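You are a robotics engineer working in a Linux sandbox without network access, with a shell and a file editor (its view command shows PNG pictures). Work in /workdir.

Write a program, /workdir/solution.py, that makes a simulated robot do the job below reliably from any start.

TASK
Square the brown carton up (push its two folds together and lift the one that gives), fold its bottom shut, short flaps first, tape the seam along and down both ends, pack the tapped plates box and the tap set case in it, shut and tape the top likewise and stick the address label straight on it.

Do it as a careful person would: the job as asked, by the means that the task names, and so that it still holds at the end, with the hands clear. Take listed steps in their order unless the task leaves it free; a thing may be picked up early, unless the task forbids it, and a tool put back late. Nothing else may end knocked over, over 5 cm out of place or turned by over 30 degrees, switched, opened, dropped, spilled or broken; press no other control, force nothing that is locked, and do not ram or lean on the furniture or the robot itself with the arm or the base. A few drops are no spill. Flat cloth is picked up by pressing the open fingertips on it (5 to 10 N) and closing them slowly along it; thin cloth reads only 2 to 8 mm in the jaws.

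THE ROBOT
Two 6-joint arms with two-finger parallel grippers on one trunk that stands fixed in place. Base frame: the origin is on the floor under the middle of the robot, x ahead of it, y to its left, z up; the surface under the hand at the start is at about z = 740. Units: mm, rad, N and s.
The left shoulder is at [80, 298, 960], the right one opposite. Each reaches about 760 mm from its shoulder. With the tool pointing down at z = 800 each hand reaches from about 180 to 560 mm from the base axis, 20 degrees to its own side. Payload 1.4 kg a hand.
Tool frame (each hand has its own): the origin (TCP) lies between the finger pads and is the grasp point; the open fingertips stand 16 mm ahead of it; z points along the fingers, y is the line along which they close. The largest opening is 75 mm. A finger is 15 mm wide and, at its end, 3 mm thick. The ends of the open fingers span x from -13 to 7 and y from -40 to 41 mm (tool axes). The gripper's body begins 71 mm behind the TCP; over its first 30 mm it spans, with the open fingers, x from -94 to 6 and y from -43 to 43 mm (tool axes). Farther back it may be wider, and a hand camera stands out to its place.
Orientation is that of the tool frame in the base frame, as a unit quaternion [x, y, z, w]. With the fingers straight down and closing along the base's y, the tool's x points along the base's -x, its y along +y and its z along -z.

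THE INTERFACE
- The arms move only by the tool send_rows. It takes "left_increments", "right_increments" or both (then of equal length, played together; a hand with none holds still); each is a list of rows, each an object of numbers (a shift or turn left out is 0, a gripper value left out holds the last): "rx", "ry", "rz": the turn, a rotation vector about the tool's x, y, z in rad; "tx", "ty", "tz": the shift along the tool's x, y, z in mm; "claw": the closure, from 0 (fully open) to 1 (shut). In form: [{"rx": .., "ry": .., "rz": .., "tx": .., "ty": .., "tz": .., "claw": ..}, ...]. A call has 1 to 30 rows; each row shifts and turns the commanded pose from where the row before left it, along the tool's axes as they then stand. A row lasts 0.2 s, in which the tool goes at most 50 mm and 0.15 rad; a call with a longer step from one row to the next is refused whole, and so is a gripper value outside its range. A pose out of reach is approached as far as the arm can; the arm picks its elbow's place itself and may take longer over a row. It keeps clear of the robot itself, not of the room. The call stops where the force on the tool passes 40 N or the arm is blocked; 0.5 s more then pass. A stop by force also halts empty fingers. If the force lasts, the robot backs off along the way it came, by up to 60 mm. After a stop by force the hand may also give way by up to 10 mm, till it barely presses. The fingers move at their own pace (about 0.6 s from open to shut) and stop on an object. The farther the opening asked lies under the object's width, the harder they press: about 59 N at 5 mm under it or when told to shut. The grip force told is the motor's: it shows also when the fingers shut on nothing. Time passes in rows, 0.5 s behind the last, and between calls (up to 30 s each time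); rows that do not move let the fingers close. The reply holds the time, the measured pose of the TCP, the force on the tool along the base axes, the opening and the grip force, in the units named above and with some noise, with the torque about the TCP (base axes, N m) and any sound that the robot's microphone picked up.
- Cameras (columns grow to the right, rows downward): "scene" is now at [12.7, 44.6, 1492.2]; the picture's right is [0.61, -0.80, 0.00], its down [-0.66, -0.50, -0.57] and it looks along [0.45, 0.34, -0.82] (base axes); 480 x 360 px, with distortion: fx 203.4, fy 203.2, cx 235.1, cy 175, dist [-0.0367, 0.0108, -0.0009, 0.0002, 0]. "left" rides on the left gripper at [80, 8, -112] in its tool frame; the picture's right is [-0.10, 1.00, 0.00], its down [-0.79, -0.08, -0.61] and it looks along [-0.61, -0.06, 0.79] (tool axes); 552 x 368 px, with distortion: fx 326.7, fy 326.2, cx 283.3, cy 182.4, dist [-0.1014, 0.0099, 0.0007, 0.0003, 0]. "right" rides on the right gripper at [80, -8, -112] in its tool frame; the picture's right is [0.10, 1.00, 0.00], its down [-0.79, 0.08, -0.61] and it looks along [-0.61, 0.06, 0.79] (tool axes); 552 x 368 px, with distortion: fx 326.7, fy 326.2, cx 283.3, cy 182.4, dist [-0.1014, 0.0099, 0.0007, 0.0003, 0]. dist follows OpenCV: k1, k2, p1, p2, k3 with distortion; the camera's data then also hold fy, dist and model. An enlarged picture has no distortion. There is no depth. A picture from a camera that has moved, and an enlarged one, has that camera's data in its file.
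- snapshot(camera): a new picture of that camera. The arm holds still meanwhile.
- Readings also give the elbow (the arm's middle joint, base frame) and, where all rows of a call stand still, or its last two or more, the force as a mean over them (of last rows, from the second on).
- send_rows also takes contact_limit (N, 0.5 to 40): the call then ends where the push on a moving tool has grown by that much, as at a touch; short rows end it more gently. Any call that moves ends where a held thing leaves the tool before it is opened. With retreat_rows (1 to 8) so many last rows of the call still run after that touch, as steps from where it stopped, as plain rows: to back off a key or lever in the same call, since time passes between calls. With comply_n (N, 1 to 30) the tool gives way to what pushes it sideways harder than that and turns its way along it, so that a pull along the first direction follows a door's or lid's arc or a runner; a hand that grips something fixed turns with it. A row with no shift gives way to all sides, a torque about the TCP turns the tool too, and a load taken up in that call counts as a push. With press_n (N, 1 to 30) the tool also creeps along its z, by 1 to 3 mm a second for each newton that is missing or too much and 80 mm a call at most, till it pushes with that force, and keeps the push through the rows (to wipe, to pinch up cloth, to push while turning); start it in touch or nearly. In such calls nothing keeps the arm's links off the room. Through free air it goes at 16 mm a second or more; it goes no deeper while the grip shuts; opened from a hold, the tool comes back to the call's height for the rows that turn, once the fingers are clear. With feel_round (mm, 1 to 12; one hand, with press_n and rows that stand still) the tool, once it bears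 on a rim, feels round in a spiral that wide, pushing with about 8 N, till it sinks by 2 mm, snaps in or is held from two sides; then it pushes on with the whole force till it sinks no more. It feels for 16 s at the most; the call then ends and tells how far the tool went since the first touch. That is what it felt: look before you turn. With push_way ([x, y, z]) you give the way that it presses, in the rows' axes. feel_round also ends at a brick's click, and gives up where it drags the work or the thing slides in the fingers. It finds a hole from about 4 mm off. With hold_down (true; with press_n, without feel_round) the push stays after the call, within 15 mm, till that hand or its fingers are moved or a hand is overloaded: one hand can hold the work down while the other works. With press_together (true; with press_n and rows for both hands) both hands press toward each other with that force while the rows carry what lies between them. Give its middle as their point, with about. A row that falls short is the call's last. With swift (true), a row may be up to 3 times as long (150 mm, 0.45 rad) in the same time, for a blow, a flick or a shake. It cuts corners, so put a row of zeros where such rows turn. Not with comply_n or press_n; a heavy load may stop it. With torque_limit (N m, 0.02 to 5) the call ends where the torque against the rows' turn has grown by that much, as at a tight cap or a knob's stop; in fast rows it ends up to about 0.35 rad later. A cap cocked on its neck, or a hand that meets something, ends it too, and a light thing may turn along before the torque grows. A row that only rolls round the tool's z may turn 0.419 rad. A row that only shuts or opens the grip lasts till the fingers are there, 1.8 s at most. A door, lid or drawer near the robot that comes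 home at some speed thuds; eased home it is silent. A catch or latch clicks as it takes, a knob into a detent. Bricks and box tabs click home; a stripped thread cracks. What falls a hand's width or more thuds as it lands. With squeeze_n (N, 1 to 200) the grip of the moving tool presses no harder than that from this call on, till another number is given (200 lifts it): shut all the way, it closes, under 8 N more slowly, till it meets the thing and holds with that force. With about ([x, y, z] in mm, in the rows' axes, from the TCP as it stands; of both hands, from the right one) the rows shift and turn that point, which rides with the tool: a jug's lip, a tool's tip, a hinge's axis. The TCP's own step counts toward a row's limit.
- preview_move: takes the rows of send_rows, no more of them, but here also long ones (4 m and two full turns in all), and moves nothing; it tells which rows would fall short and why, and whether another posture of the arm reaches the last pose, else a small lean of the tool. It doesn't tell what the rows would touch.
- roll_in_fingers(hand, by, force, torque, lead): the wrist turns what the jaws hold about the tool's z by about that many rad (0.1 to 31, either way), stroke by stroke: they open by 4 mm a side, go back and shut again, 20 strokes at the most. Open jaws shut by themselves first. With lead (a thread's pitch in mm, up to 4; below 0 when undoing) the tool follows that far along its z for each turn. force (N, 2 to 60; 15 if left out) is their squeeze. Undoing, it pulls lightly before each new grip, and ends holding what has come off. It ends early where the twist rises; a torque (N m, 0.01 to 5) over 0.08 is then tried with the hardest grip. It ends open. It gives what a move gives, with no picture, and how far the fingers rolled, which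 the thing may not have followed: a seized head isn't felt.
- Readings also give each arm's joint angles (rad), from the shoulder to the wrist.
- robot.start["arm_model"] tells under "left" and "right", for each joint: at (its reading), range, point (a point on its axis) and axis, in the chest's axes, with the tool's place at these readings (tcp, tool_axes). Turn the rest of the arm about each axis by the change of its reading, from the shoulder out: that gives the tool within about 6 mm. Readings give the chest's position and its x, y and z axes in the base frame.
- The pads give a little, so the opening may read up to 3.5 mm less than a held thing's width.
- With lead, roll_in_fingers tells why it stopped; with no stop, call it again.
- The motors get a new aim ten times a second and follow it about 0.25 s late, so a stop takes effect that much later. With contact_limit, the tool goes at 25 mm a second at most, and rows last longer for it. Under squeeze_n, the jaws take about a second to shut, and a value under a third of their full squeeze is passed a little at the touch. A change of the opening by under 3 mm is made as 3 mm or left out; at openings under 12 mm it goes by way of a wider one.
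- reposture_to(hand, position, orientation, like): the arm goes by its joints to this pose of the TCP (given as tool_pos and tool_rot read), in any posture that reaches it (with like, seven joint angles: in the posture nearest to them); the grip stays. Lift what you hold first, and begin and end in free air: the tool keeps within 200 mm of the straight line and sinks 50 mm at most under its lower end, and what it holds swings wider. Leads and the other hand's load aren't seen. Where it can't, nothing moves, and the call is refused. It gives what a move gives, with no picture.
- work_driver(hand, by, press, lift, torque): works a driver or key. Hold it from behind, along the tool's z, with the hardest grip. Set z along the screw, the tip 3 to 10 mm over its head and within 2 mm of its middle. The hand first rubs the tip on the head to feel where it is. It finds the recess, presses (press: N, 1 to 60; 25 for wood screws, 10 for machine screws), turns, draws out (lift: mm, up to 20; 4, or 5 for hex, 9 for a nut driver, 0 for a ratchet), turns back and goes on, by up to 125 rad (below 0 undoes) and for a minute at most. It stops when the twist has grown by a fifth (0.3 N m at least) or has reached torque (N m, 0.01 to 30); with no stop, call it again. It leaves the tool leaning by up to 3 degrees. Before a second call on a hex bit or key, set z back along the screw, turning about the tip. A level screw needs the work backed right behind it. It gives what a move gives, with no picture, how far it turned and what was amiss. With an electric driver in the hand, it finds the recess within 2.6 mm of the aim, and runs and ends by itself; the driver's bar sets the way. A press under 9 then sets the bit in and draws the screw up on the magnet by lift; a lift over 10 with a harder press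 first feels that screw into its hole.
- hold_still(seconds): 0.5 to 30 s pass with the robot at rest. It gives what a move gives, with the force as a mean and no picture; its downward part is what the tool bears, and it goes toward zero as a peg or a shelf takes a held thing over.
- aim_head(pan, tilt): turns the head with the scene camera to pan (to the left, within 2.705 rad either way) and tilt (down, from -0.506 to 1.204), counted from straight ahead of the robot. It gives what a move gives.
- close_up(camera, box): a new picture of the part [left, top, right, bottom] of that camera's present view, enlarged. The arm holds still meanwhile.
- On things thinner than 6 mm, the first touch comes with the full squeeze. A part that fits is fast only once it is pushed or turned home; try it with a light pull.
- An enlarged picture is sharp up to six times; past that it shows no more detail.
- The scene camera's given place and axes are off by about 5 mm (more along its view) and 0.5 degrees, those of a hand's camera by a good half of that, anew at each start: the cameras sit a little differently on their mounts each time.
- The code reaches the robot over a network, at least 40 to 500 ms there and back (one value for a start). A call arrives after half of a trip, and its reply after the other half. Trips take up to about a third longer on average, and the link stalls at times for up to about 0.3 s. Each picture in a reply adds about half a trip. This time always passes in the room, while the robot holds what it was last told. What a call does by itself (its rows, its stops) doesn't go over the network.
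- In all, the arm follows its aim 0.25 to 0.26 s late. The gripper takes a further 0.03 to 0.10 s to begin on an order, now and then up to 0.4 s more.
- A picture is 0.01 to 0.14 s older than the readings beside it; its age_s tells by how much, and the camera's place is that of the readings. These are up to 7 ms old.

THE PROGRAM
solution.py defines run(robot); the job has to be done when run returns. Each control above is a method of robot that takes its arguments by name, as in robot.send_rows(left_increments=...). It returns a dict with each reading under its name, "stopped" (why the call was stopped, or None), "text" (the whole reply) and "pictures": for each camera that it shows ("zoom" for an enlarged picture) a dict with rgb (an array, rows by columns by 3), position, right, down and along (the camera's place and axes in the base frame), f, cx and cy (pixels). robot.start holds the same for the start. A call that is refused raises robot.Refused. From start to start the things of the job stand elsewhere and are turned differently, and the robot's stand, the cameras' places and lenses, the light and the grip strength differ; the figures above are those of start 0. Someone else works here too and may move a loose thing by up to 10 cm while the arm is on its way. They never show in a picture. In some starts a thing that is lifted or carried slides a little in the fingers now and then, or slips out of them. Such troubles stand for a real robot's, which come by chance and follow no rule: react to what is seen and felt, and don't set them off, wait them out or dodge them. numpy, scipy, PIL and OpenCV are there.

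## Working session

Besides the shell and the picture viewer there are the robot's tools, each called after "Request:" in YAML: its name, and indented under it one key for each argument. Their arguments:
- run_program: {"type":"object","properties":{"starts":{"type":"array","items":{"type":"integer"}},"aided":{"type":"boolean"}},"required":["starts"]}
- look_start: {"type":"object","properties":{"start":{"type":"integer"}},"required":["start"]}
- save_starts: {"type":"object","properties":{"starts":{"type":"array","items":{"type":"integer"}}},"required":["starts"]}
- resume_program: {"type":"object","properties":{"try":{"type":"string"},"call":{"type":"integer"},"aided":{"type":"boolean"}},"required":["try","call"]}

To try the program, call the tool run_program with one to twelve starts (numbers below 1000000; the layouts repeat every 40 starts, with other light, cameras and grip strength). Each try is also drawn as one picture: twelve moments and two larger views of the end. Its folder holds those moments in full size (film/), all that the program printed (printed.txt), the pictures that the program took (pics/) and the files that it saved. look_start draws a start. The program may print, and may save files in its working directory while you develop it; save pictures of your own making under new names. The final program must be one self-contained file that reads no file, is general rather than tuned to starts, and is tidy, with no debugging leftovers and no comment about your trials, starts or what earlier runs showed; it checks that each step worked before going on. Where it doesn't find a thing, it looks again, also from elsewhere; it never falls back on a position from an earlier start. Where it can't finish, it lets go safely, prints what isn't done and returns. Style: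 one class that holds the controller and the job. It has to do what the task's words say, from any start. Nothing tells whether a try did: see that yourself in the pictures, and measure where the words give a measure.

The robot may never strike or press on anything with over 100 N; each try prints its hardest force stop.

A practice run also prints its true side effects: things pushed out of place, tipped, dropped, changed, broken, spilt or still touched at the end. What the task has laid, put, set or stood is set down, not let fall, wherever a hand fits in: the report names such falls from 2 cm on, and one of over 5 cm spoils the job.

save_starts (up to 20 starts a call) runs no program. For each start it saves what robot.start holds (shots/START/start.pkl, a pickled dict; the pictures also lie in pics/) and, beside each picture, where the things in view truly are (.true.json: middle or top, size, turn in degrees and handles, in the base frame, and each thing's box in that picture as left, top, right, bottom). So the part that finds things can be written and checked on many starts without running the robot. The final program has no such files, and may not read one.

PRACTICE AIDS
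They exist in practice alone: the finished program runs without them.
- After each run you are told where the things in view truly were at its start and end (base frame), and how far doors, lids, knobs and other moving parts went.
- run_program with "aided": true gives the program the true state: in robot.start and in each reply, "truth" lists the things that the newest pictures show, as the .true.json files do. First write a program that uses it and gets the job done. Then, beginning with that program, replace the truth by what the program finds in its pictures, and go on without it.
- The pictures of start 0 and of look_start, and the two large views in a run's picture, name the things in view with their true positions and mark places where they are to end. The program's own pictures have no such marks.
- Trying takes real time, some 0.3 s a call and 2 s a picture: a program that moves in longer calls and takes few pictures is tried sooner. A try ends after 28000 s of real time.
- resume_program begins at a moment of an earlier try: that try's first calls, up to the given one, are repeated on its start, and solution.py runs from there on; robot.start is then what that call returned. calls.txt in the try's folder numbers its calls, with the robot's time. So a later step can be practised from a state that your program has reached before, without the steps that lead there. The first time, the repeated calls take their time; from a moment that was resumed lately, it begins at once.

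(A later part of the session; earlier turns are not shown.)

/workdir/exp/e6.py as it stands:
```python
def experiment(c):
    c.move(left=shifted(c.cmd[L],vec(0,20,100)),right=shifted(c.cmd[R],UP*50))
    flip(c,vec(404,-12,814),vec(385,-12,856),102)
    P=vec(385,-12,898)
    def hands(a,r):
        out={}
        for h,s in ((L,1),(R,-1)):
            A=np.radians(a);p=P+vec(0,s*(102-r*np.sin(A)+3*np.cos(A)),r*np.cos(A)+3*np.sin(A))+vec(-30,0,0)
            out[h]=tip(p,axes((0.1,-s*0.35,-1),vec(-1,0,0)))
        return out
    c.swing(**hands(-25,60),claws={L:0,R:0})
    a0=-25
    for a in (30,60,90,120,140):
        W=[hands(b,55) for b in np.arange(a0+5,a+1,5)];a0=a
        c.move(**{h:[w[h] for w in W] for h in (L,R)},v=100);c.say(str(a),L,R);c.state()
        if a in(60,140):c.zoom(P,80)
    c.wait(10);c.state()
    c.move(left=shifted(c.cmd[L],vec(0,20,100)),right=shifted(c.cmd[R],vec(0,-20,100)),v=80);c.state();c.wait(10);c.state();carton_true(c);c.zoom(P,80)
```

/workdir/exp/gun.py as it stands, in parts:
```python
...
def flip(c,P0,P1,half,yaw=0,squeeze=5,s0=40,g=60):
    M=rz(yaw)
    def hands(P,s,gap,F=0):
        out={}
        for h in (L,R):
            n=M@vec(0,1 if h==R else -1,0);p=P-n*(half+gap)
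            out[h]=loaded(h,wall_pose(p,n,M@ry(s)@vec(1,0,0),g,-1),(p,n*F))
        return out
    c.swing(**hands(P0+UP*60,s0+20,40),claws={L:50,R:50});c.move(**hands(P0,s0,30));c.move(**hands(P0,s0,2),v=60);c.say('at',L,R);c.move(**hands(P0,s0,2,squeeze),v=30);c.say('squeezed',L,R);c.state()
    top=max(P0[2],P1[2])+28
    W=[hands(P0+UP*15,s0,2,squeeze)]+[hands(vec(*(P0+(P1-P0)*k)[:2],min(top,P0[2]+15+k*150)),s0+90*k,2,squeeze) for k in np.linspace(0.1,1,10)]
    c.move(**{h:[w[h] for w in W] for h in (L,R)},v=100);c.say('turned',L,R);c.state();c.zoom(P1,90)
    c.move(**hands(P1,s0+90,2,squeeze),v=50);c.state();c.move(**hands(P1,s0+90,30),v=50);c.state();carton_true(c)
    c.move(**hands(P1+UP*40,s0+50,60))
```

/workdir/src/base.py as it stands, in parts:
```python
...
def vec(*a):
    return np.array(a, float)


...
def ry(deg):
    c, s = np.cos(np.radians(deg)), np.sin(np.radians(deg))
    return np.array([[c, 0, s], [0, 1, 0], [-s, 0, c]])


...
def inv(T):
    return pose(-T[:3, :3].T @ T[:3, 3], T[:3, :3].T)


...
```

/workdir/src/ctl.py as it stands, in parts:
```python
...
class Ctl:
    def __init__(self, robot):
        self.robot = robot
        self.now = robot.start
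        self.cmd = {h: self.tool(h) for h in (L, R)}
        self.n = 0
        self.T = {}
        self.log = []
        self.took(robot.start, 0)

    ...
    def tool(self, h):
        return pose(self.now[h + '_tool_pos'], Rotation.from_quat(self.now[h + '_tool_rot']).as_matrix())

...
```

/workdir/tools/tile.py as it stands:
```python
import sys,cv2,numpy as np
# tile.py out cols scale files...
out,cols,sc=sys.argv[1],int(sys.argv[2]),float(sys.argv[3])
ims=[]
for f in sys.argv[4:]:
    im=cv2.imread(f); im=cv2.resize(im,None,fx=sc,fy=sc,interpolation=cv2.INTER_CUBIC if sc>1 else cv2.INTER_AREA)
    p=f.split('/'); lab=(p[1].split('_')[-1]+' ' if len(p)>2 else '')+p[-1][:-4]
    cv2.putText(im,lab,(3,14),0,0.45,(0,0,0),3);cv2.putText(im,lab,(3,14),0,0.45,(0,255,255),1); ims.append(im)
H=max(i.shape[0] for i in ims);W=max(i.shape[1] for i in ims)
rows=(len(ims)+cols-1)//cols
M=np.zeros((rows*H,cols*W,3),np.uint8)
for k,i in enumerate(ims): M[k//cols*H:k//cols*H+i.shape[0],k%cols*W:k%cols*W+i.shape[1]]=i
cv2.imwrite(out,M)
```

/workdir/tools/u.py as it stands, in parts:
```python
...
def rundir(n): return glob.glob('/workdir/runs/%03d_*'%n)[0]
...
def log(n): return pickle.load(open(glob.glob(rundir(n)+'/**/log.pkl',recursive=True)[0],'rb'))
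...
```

View /workdir/view/b.png

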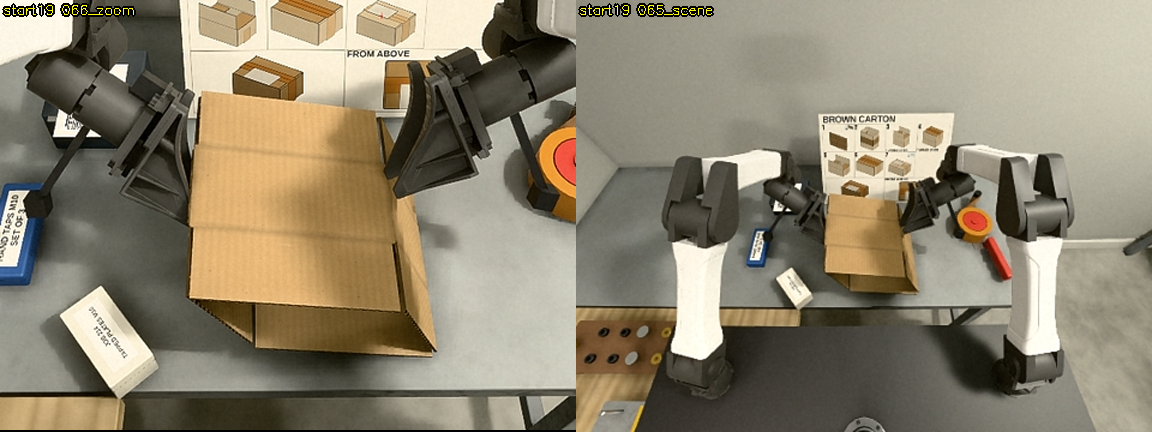

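```bash
cd /workdir && cat > mk <<'EOF'
#!/bin/bash
# mk [-r RUN LOCALCALL] files...   (LOCALCALL -1 = end); prints the call number to resume from
cd /workdir
echo "RESUME = None" > /tmp/res.py
if [ "$1" = "-r" ]; then python3 - $2 $3 <<'PY'
exec(open('/workdir/tools/u.py').read())
n,k=int(sys.argv[1]),int(sys.argv[2]);lg=log(n);last=lg[-1]['n']
if k<0:k=last
e=[e for e in lg if e['n']==k][0]
tot=int(open(rundir(n)+'/calls.txt').read().strip().split('\n')[-1].split()[0])
cmd=e['cmd'] if not e['stopped'] else {h:tool(e,h) for h in (L,R)}
open('/tmp/res.py','w').write('RESUME = %r\n'%{h:c.tolist() for h,c in cmd.items()})
print('resume',os.path.basename(rundir(n)),tot-last+k)
PY
shift 3; fi
cat src/base.py /tmp/res.py src/ctl.py "$@" > solution.py; python3 -m py_compile solution.py
EOF
python3 - <<'EOF'
s=open('/workdir/src/ctl.py').read()
s=s.replace("self.cmd = {h: self.tool(h) for h in (L, R)}","self.cmd = {h: np.array(RESUME[h]) if RESUME else self.tool(h) for h in (L, R)}")
open('/workdir/src/ctl.py','w').write(s)
s=open('/workdir/exp/gun.py').read()
s=s.replace("M@ry(s)@vec(1,0,0),g,-1)","M@ry(s if h==R else 70)@vec(1,0,0),g,-1)").replace("claws={L:50,R:50}","claws={L:0,R:70}")
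open('/workdir/exp/gun.py','w').write(s)
s=open('/workdir/exp/e6.py').read()
s=s.replace("    P=vec(385","    if c.T['brown carton']['centre'][2]<800: return\n    P=vec(385")
open('/workdir/exp/e6.py','w').write(s)
EOF
python3 - <<'EOF'
exec(open('/workdir/tools/u.py').read())
# run 010 was resumed without the commanded pose: rebuild it from run 009
a=log(9)[-1];lg=log(10)
for e in lg[::-1]:
    e['cmd']={h:a['cmd'][h]@inv(lg[0]['cmd'][h])@e['cmd'][h] for h in (L,R)}
pickle.dump(lg,open(glob.glob(rundir(10)+'/**/log.pkl',recursive=True)[0],'wb'))
EOF
./mk -r 10 -1 exp/gun.py exp/e6.py
```

```text
resume 010_start19 40
```

Request:
resume_program:
  try: "010_start19"
  call: 40
  aided: true

```text
start 19: the program ran to its end; ended at 120 s after 11 calls; force stops 0; side effects: none; picture: runs/013_start19/film.png
truly, at the start (base frame, mm): brown carton middle [412.0, -10.0, 742.0], turned -90.0 degrees; tapped plates box middle [283.0, 189.0, 762.0], turned 40.0 degrees; brown carton inside top [372.0, -10.0, 813.0], turned -90.0 degrees; tap set case middle [418.0, 320.0, 754.0], turned 0.0 degrees; address label middle [572.0, 240.0, 815.0], turned -90.0 degrees; brown carton front bottom flap middle [331.0, -10.0, 742.0], turned to 0.0 degrees (shut 90.0, open 0.0); brown carton back bottom flap middle [331.0, -150.0, 751.0], turned to 0.0 degrees (shut 90.0, open 0.0); brown carton left bottom flap middle [335.0, 20.0, 748.0], turned to 0.0 degrees (shut 90.0, open 0.0); brown carton left wall middle [412.0, 20.0, 748.0], turned to 2.0 degrees (shut 90.0, open 0.0); brown carton back wall middle [412.0, -150.0, 751.0], turned to 178.0 degrees (shut 90.0, open 0.0); brown carton left top flap middle [489.0, 20.0, 748.0], turned to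 0.0 degrees (shut 90.0, open 0.0); brown carton front top flap middle [493.0, -10.0, 742.0], turned to 0.0 degrees (shut 90.0, open 0.0); brown carton back top flap middle [493.0, -150.0, 751.0], turned to 0.0 degrees (shut 90.0, open 0.0); label feeder middle [598.0, 240.0, 777.0], turned -90.0 degrees; red tape gun middle [451.0, -376.0, 769.0], turned 10.0 degrees; thick washer middle [103.0, 501.0, 774.0], turned 0.0 degrees
truly, at the end (base frame, mm): brown carton middle [385.0, -30.0, 742.0], turned -82.0 degrees; tapped plates box middle [283.0, 189.0, 762.0], turned 40.0 degrees; tap set case middle [418.0, 320.0, 754.0], turned 0.0 degrees; address label middle [572.0, 240.0, 815.0], turned -90.0 degrees; brown carton right wall middle [399.0, -128.0, 814.0], turned to 91.9 degrees (shut 90.0, open 0.0); brown carton right bottom flap middle [322.0, -139.0, 814.0], turned to -0.0 degrees (shut 90.0, open 0.0); brown carton left wall middle [370.0, 73.0, 814.0], turned to 91.9 degrees (shut 90.0, open 0.0); brown carton left top flap middle [447.0, 84.0, 814.0], turned to 1.4 degrees (shut 90.0, open 0.0); brown carton right top flap middle [476.0, -117.0, 814.0], turned to -0.0 degrees (shut 90.0, open 0.0); brown carton left bottom flap middle [293.0, 62.0, 814.0], turned to -0.0 degrees (shut 90.0, open 0.0); brown carton back wall middle [384.0, -25.0, 885.0], turned to 88.1 degrees (shut 90.0, open 0.0); brown carton back bottom flap middle [304.0, -37.0, 885.0], turned to 0.0 degrees (shut 90.0, open 0.0); brown carton back top flap middle [465.0, -13.0, 885.0], turned to -0.1 degrees (shut 90.0, open 0.0); brown carton front bottom flap middle [304.0, -41.0, 742.0], turned to 0.2 degrees (shut 90.0, open 0.0); red tape gun middle [451.0, -376.0, 769.0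], turned 10.0 degrees; label feeder middle [598.0, 240.0, 777.0], turned -90.0 degrees
truly, parts that move: brown carton front bottom flap turns from 90 (shut) to 0 (open) degrees: 0 at the start, 0 to 0.2 on the way, 0.2 at the end; brown carton back bottom flap turns from 90 (shut) to 0 (open) degrees: 0 at the start, 0 to 0 on the way, 0 at the end; brown carton left bottom flap turns from 90 (shut) to 0 (open) degrees: 0 at the start, 0 to 0 on the way, -0 at the end; brown carton left wall turns from 90 (shut) to 0 (open) degrees: 2 at the start, 2 to 114.4 on the way, 91.9 at the end; brown carton back wall turns from 90 (shut) to 0 (open) degrees: 178 at the start, 65.6 to 178 on the way, 88.1 at the end; brown carton left top flap turns from 90 (shut) to 0 (open) degrees: 0 at the start, 0 to 1.4 on the way, 1.4 at the end; brown carton front top flap turns from 90 (shut) to 0 (open) degrees: 0 at the start, 0 to 0 on the way, 0 at the end; brown carton back top flap turns from 90 (shut) to 0 (open) degrees: 0 at the start, -0.1 to 0 on the way, -0.1 at the end
#4 at l p[402.2 106.4 820. ] e[ 0.8  1.4 -1. ] F[-0.2  3.   0.3] o0.0 r p[ 399.  -131.8  818.4] e[ 0.7 -2.8 -0.4] F[-0.1 -1.7  0.3] o70.0
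#5 squeezed l p[401.5 105.5 819.8] e[ 2.7  8.7 -7.7] F[ 1.5  6.7 -1.1] o0.0 r p[ 399.9 -130.3  818.1] e[ 6.9 -9.5 -5.3] F[-0.1 -5.7  1.2] o70.0
   carton [405.0, -14.0, 742.0] -91.0 0 bb=0 fb=0 lb=0 rb=-0 bt=-0 lt=1 rt=-0 bw=88 lw=92 rw=92
#6 turned l p[379.6 101.3 891. ] e[-0.1  4.2 -6.5] F[ 0.2  2.4 -0.4] o0.0 r p[ 392.2 -122.6  892.5] e[-0.2 -1.5 -2.3] F[-0.8 -0.8  0.3] o70.0
   carton [380.0, -31.0, 767.0] -79.0 15 bb=0 fb=0 lb=0 rb=-0 bt=-0 lt=1 rt=-0 bw=66 lw=114 rw=114
   carton [380.0, -31.0, 765.0] -79.0 13 bb=0 fb=0 lb=0 rb=-0 bt=-0 lt=1 rt=-0 bw=66 lw=114 rw=114
   carton [385.0, -30.0, 742.0] -82.0 0 bb=0 fb=0 lb=-0 rb=-0 bt=-0 lt=1 rt=-0 bw=88 lw=92 rw=92
    {'brown carton': [385.0, -30.0, 742.0], 'left wall': [370.0, 73.0, 814.0], 'right wall': [399.0, -128.0, 814.0], 'back wall': [384.0, -25.0, 885.0]}
```

```bash
cd /workdir && python3 tools/tile.py view/b.png 4 0.8 runs/013*/pics/*zoom.png; head -11 runs/013*/printed.txt
```

```text
#4 at l p[402.2 106.4 820. ] e[ 0.8  1.4 -1. ] F[-0.2  3.   0.3] o0.0 r p[ 399.  -131.8  818.4] e[ 0.7 -2.8 -0.4] F[-0.1 -1.7  0.3] o70.0
#5 squeezed l p[401.5 105.5 819.8] e[ 2.7  8.7 -7.7] F[ 1.5  6.7 -1.1] o0.0 r p[ 399.9 -130.3  818.1] e[ 6.9 -9.5 -5.3] F[-0.1 -5.7  1.2] o70.0
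   carton [405.0, -14.0, 742.0] -91.0 0 bb=0 fb=0 lb=0 rb=-0 bt=-0 lt=1 rt=-0 bw=88 lw=92 rw=92
#6 turned l p[379.6 101.3 891. ] e[-0.1  4.2 -6.5] F[ 0.2  2.4 -0.4] o0.0 r p[ 392.2 -122.6  892.5] e[-0.2 -1.5 -2.3] F[-0.8 -0.8  0.3] o70.0
   carton [380.0, -31.0, 767.0] -79.0 15 bb=0 fb=0 lb=0 rb=-0 bt=-0 lt=1 rt=-0 bw=66 lw=114 rw=114
   carton [380.0, -31.0, 765.0] -79.0 13 bb=0 fb=0 lb=0 rb=-0 bt=-0 lt=1 rt=-0 bw=66 lw=114 rw=114
   carton [385.0, -30.0, 742.0] -82.0 0 bb=0 fb=0 lb=-0 rb=-0 bt=-0 lt=1 rt=-0 bw=88 lw=92 rw=92
    {'brown carton': [385.0, -30.0, 742.0], 'left wall': [370.0, 73.0, 814.0], 'right wall': [399.0, -128.0, 814.0], 'back wall': [384.0, -25.0, 885.0]}
```

View /workdir/view/b.png

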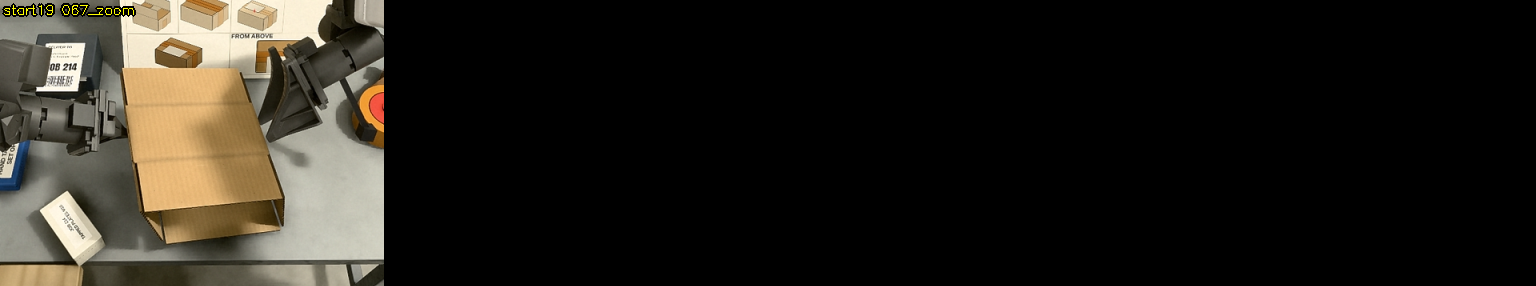

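```bash
cd /workdir && ls && cat src/base.py src/ctl.py && cat mk
```

```text
__pycache__
exp
mk
pics
runs
shots
solution.py
src
start0
tools
view
import numpy as np
import cv2
from scipy.spatial.transform import Rotation

L, R = 'left', 'right'
TABLE = 740.0
UP = np.array([0.0, 0.0, 1.0])
J_LOW = np.array([-2.58, -1.535, 0.035, -1.535, -1.535, -2.059])
J_HIGH = np.array([2.58, 2.059, 3.054, 1.535, 1.535, 2.059])
FORE, FORE_BEND = np.hypot(245.0, 60.0), np.arctan2(60.0, 245.0)


def vec(*a):
    return np.array(a, float)


def unit(v):
    return np.asarray(v, float) / np.linalg.norm(v)


def turn(axis, deg):
    return Rotation.from_rotvec(unit(axis) * np.radians(deg)).as_matrix()


def rx(deg):
    c, s = np.cos(np.radians(deg)), np.sin(np.radians(deg))
    return np.array([[1, 0, 0], [0, c, -s], [0, s, c]])


def ry(deg):
    c, s = np.cos(np.radians(deg)), np.sin(np.radians(deg))
    return np.array([[c, 0, s], [0, 1, 0], [-s, 0, c]])


def rz(deg):
    c, s = np.cos(np.radians(deg)), np.sin(np.radians(deg))
    return np.array([[c, -s, 0], [s, c, 0], [0, 0, 1]])


def pose(p=(0, 0, 0), rot=None):
    T = np.eye(4)
    T[:3, 3] = p
    if rot is not None:
        T[:3, :3] = rot
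    return T


def inv(T):
    return pose(-T[:3, :3].T @ T[:3, 3], T[:3, :3].T)


def at(T, p):
    return np.asarray(p, float) @ T[:3, :3].T + T[:3, 3]


def shifted(T, d):
    return pose(T[:3, 3] + d, T[:3, :3])


def rotvec(M):
    return Rotation.from_matrix(M).as_rotvec()


def between(A, B, s):
    w = rotvec(A[:3, :3].T @ B[:3, :3])
    return pose(A[:3, 3] + s * (B[:3, 3] - A[:3, 3]), A[:3, :3] @ Rotation.from_rotvec(w * s).as_matrix())


def axes(z, x):
    """Tool orientation with the fingers along z and the camera's side toward x."""
    z = unit(z)
    x = unit(x - np.dot(x, z) * z)
    return np.column_stack([x, np.cross(z, x), z])


DOWN = axes((0, 0, -1), vec(-1, 0, 0))


def arm_points(hand, q):
    """Shoulder, elbow, wrist pitch joint, wrist yaw joint and tool pose for yaw, 3 pitches, yaw, roll."""
    d = np.degrees(q)
    M = rz(d[0])
    shoulder = vec(60, 300 if hand == L else -300, 960) + 20 * M[:, 0]
    M = M @ ry(d[1])
    elbow = shoulder + 264 * M[:, 2]
    M = M @ ry(d[2] - 90)
    pitch = elbow + M @ vec(245, 0, 60)
    M = M @ ry(d[3])
    yaw = pitch + 74 * M[:, 0]
    M = M @ rz(d[4]) @ rx(d[5])
    return shoulder, elbow, pitch, yaw, pose(yaw + M @ vec(166.3, 0, -44), M @ ry(90))


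def fk(hand, q):
    return arm_points(hand, q)[4]


def ik(hand, T):
    """Joint angles for a tool pose and the least distance to a joint's end (negative: out of reach)."""
    w = T[:3, 3] - 166.3 * T[:3, 2] - 44 * T[:3, 0] - vec(60, 300 if hand == L else -300, 960)
    q0 = np.arctan2(w[1], w[0])
    M = rz(-np.degrees(q0)) @ T[:3, :3] @ ry(-90)
    q4 = np.arcsin(np.clip(M[1, 0], -1, 1))
    slope = np.arctan2(-M[2, 0], M[0, 0])
    q5 = np.arctan2(-M[1, 2], M[1, 1])
    r, z = np.hypot(w[0], w[1]) - 20 - 74 * np.cos(slope), w[2] + 74 * np.sin(slope)
    c = (r * r + z * z - 264 ** 2 - FORE ** 2) / (2 * 264 * FORE)
    bend = np.arccos(np.clip(c, -1, 1))
    q1 = np.arctan2(r, z) - np.arctan2(FORE * np.sin(bend), 264 + FORE * np.cos(bend))
    q2 = bend + FORE_BEND
    q = vec(q0, q1, q2, slope - q1 - q2 + np.pi / 2, q4, q5)
    return q, min(np.min(q - J_LOW), np.min(J_HIGH - q), bend - 0.15 - max(c - 1, 0))


def project(pic, X):
    d = np.asarray(X, float) - pic['position']
    depth = d @ pic['along']
    x, y = d @ pic['right'] / depth, d @ pic['down'] / depth
    if 'dist' in pic:
        k1, k2, p1, p2, k3 = pic['dist']
        r2 = x * x + y * y
        k = 1 + r2 * (k1 + r2 * (k2 + r2 * k3))
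        x, y = x * k + 2 * p1 * x * y + p2 * (r2 + 2 * x * x), y * k + p1 * (r2 + 2 * y * y) + 2 * p2 * x * y
    return np.stack([pic['cx'] + pic['f'] * x, pic['cy'] + pic.get('fy', pic['f']) * y], -1)


def rays(pic, uv):
    uv = np.asarray(uv, float)
    xy = (uv - (pic['cx'], pic['cy'])) / (pic['f'], pic.get('fy', pic['f']))
    if 'dist' in pic:
        xy = cv2.undistortPoints(xy.reshape(-1, 1, 2), np.eye(3), np.asarray(pic['dist'], float)).reshape(xy.shape)
    return xy[..., :1] * pic['right'] + xy[..., 1:] * pic['down'] + pic['along']


def on_level(pic, uv, z):
    d = rays(pic, uv)
    return pic['position'] + d * ((z - pic['position'][2]) / d[..., 2:])


STIFFNESS = np.array([250.0, 250.0, 250.0, 14.0, 13.0, 9.0]) * 1000


def joint_torques(hand, q, point, force):
    """Joint torques (N mm) with which the arm puts a force on the world at a point."""
    shoulder, elbow, pitch, yaw, T = arm_points(hand, q)
    side = vec(-np.sin(q[0]), np.cos(q[0]), 0)
    joints = [(vec(60, 300 if hand == L else -300, 960), UP), (shoulder, side), (elbow, side), (pitch, side),
              (yaw, np.cross(unit(yaw - pitch), side)), (yaw, T[:3, 2])]
    return np.array([axis @ np.cross(point - origin, force) for origin, axis in joints])
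import json, pickle
np.set_printoptions(precision=1, suppress=True, linewidth=200)


class Stop(Exception):
    pass


def tip(p, rot, t=(0, 0, 15)):
    return pose(vec(*p) - rot @ vec(*t), rot)


class Ctl:
    def __init__(self, robot):
        self.robot = robot
        self.now = robot.start
        self.cmd = {h: np.array(RESUME[h]) if RESUME else self.tool(h) for h in (L, R)}
        self.n = 0
        self.T = {}
        self.log = []
        self.took(robot.start, 0)

    def took(self, reply, k=1):
        self.now = {**self.now, **reply}
        self.n += k
        for t in reply.get('truth') or []:
            self.T[t['name'].replace('brown carton ', '')] = dict(t, n=self.n)
        self.log.append(dict({k: v for k, v in reply.items() if k != 'pictures'}, n=self.n, cmd={h: self.cmd[h].copy() for h in self.cmd}))
        return reply

    def tool(self, h):
        return pose(self.now[h + '_tool_pos'], Rotation.from_quat(self.now[h + '_tool_rot']).as_matrix())

    def force(self, h):
        return np.array(self.now[h + '_wrist_force'])

    def play(self, paths, claws=None, **opt):
        n = max(len(p) for p in paths.values())
        paths = {h: list(p) + [p[-1]] * (n - len(p)) for h, p in paths.items()}
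        for i in range(0, n, 30):
            args = {}
            for h, p in paths.items():
                rows = []
                for T in p[i:i + 30]:
                    D = inv(self.cmd[h]) @ T
                    row = dict(zip(('rx', 'ry', 'rz', 'tx', 'ty', 'tz'), map(float, np.r_[rotvec(D[:3, :3]), D[:3, 3]])))
                    if claws and h in claws:
                        row['claw'] = float(np.clip(1 - claws[h] / 75, 0, 1))
                    rows.append(row)
                    self.cmd[h] = T
                args[h + '_increments'] = rows
            r = self.took(self.robot.send_rows(**args, **opt))
            extra = [l for l in r['text'].split('\n') if not l.startswith(('time_s', 'left_', 'right_', 'chest', 'head', 'stop')) and 'joints allow' not in l]
            if extra or r['stopped']:
                print('  #%d' % self.n, (r['stopped'] or '')[:110], [e[:200] for e in extra])
            if r['stopped'] or 'out of reach' in r['text']:
                for h in paths:
                    self.cmd[h] = self.tool(h)
                if 'contact_limit' not in opt and not getattr(self, 'tolerant', False):
                    raise Stop()
                return False
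        return True

    def move(self, left=None, right=None, v=200, w=0.7, claws=None, **opt):
        goals = {h: (g if isinstance(g, list) else [g]) for h, g in ((L, left), (R, right)) if g is not None}
        m = max(map(len, goals.values()))
        paths = {h: [self.cmd[h]] for h in goals}
        for k in range(m):
            legs = {h: (paths[h][-1], g[min(k, len(g) - 1)]) for h, g in goals.items()}
            n = 1
            for A, B in legs.values():
                D = inv(A) @ B
                n = max(n, int(np.ceil(max(np.linalg.norm(D[:3, 3]) / (0.2 * v), np.linalg.norm(rotvec(D[:3, :3])) / (0.2 * w)))))
            for h, (A, B) in legs.items():
                paths[h] += [between(A, B, (i + 1) / n) for i in range(n)]
        for h, p in paths.items():
            worst = min(p, key=lambda T: ik(h, T)[1])
            if ik(h, worst)[1] < 0:
                print('  UNREACH', h, worst[:3, 3], np.degrees(ik(h, worst)[0]))
        return self.play({h: p[1:] for h, p in paths.items()}, claws, **opt)

    def swing(self, left=None, right=None, claws=None):
        goals = {h: g for h, g in ((L, left), (R, right)) if g is not None}
        q = {h: (ik(h, self.cmd[h])[0], ik(h, g)[0] if g.ndim == 2 else g) for h, g in goals.items()}
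        n = 1
        while True:
            paths = {h: [self.cmd[h]] + [fk(h, a + (b - a) * (i + 1) / n) for i in range(n)] for h, (a, b) in q.items()}
            steps = [inv(A) @ B for p in paths.values() for A, B in zip(p, p[1:])]
            over = max(max(np.linalg.norm(D[:3, 3]) / 48, np.linalg.norm(rotvec(D[:3, :3])) / 0.145) for D in steps)
            if over <= 1 or n > 200:
                return self.play({h: p[1:] for h, p in paths.items()}, claws)
            n = max(n + 1, int(n * over))

    def grip(self, h, opening, **opt):
        return self.play({h: [self.cmd[h]]}, {h: opening}, **opt)

    def wait(self, s):
        self.took(self.robot.hold_still(seconds=s))

    def head(self, pan, tilt):
        self.took(self.robot.aim_head(pan=pan, tilt=tilt))
        self.view = None

    def snap(self, cam='scene'):
        p = self.took(self.robot.snapshot(camera=cam))['pictures'][cam]
        if cam == 'scene':
            self.view = p
        return p

    def zoom(self, X, half=60):
        if getattr(self, 'view', None) is None:
            self.snap()
        u, v = project(self.view, X)
        u, v = np.clip(u, half, 480 - half), np.clip(v, half * .75, 360 - half * .75)
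        return self.took(self.robot.close_up(camera='scene', box=[float(u - half), float(v - half * .75), float(u + half), float(v + half * .75)]))['pictures']['zoom']

    def say(self, tag, *hands):
        print('#%d %s' % (self.n, tag), *['%s p%s e%s F%s o%.1f' % (h[0], self.tool(h)[:3, 3], self.tool(h)[:3, 3] - self.cmd[h][:3, 3], self.force(h), self.now[h + '_opening']) for h in hands])

    def state(self):
        c = self.T.get('brown carton', {})
        print('   carton', c.get('centre'), c.get('yaw'), c.get('tilt'), ' '.join('%s%s%.0f' % (''.join(w[0] for w in k.split()[:2]), '=' if t['n'] == self.n else '~', t['now']) for k, t in sorted(self.T.items(), key=lambda kv: kv[0].split()[1:] + kv[0].split()[:1]) if 'now' in t))


def run(robot):
    c = Ctl(robot)
    try:
        experiment(c)
    except Stop:
        c.say('STOPPED', L, R); c.state(); c.snap()
    finally:
        pickle.dump(c.log, open('log.pkl', 'wb'))
#!/bin/bash
# mk [-r RUN LOCALCALL] files...   (LOCALCALL -1 = end); prints the call number to resume from
cd /workdir
echo "RESUME = None" > /tmp/res.py
if [ "$1" = "-r" ]; then python3 - $2 $3 <<'PY'
exec(open('/workdir/tools/u.py').read())
n,k=int(sys.argv[1]),int(sys.argv[2]);lg=log(n);last=lg[-1]['n']
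if k<0:k=last
e=[e for e in lg if e['n']==k][0]
tot=int(open(rundir(n)+'/calls.txt').read().strip().split('\n')[-1].split()[0])
cmd=e['cmd'] if not e['stopped'] else {h:tool(e,h) for h in (L,R)}
open('/tmp/res.py','w').write('RESUME = %r\n'%{h:c.tolist() for h,c in cmd.items()})
print('resume',os.path.basename(rundir(n)),tot-last+k)
PY
shift 3; fi
cat src/base.py /tmp/res.py src/ctl.py "$@" > solution.py; python3 -m py_compile solution.py
```

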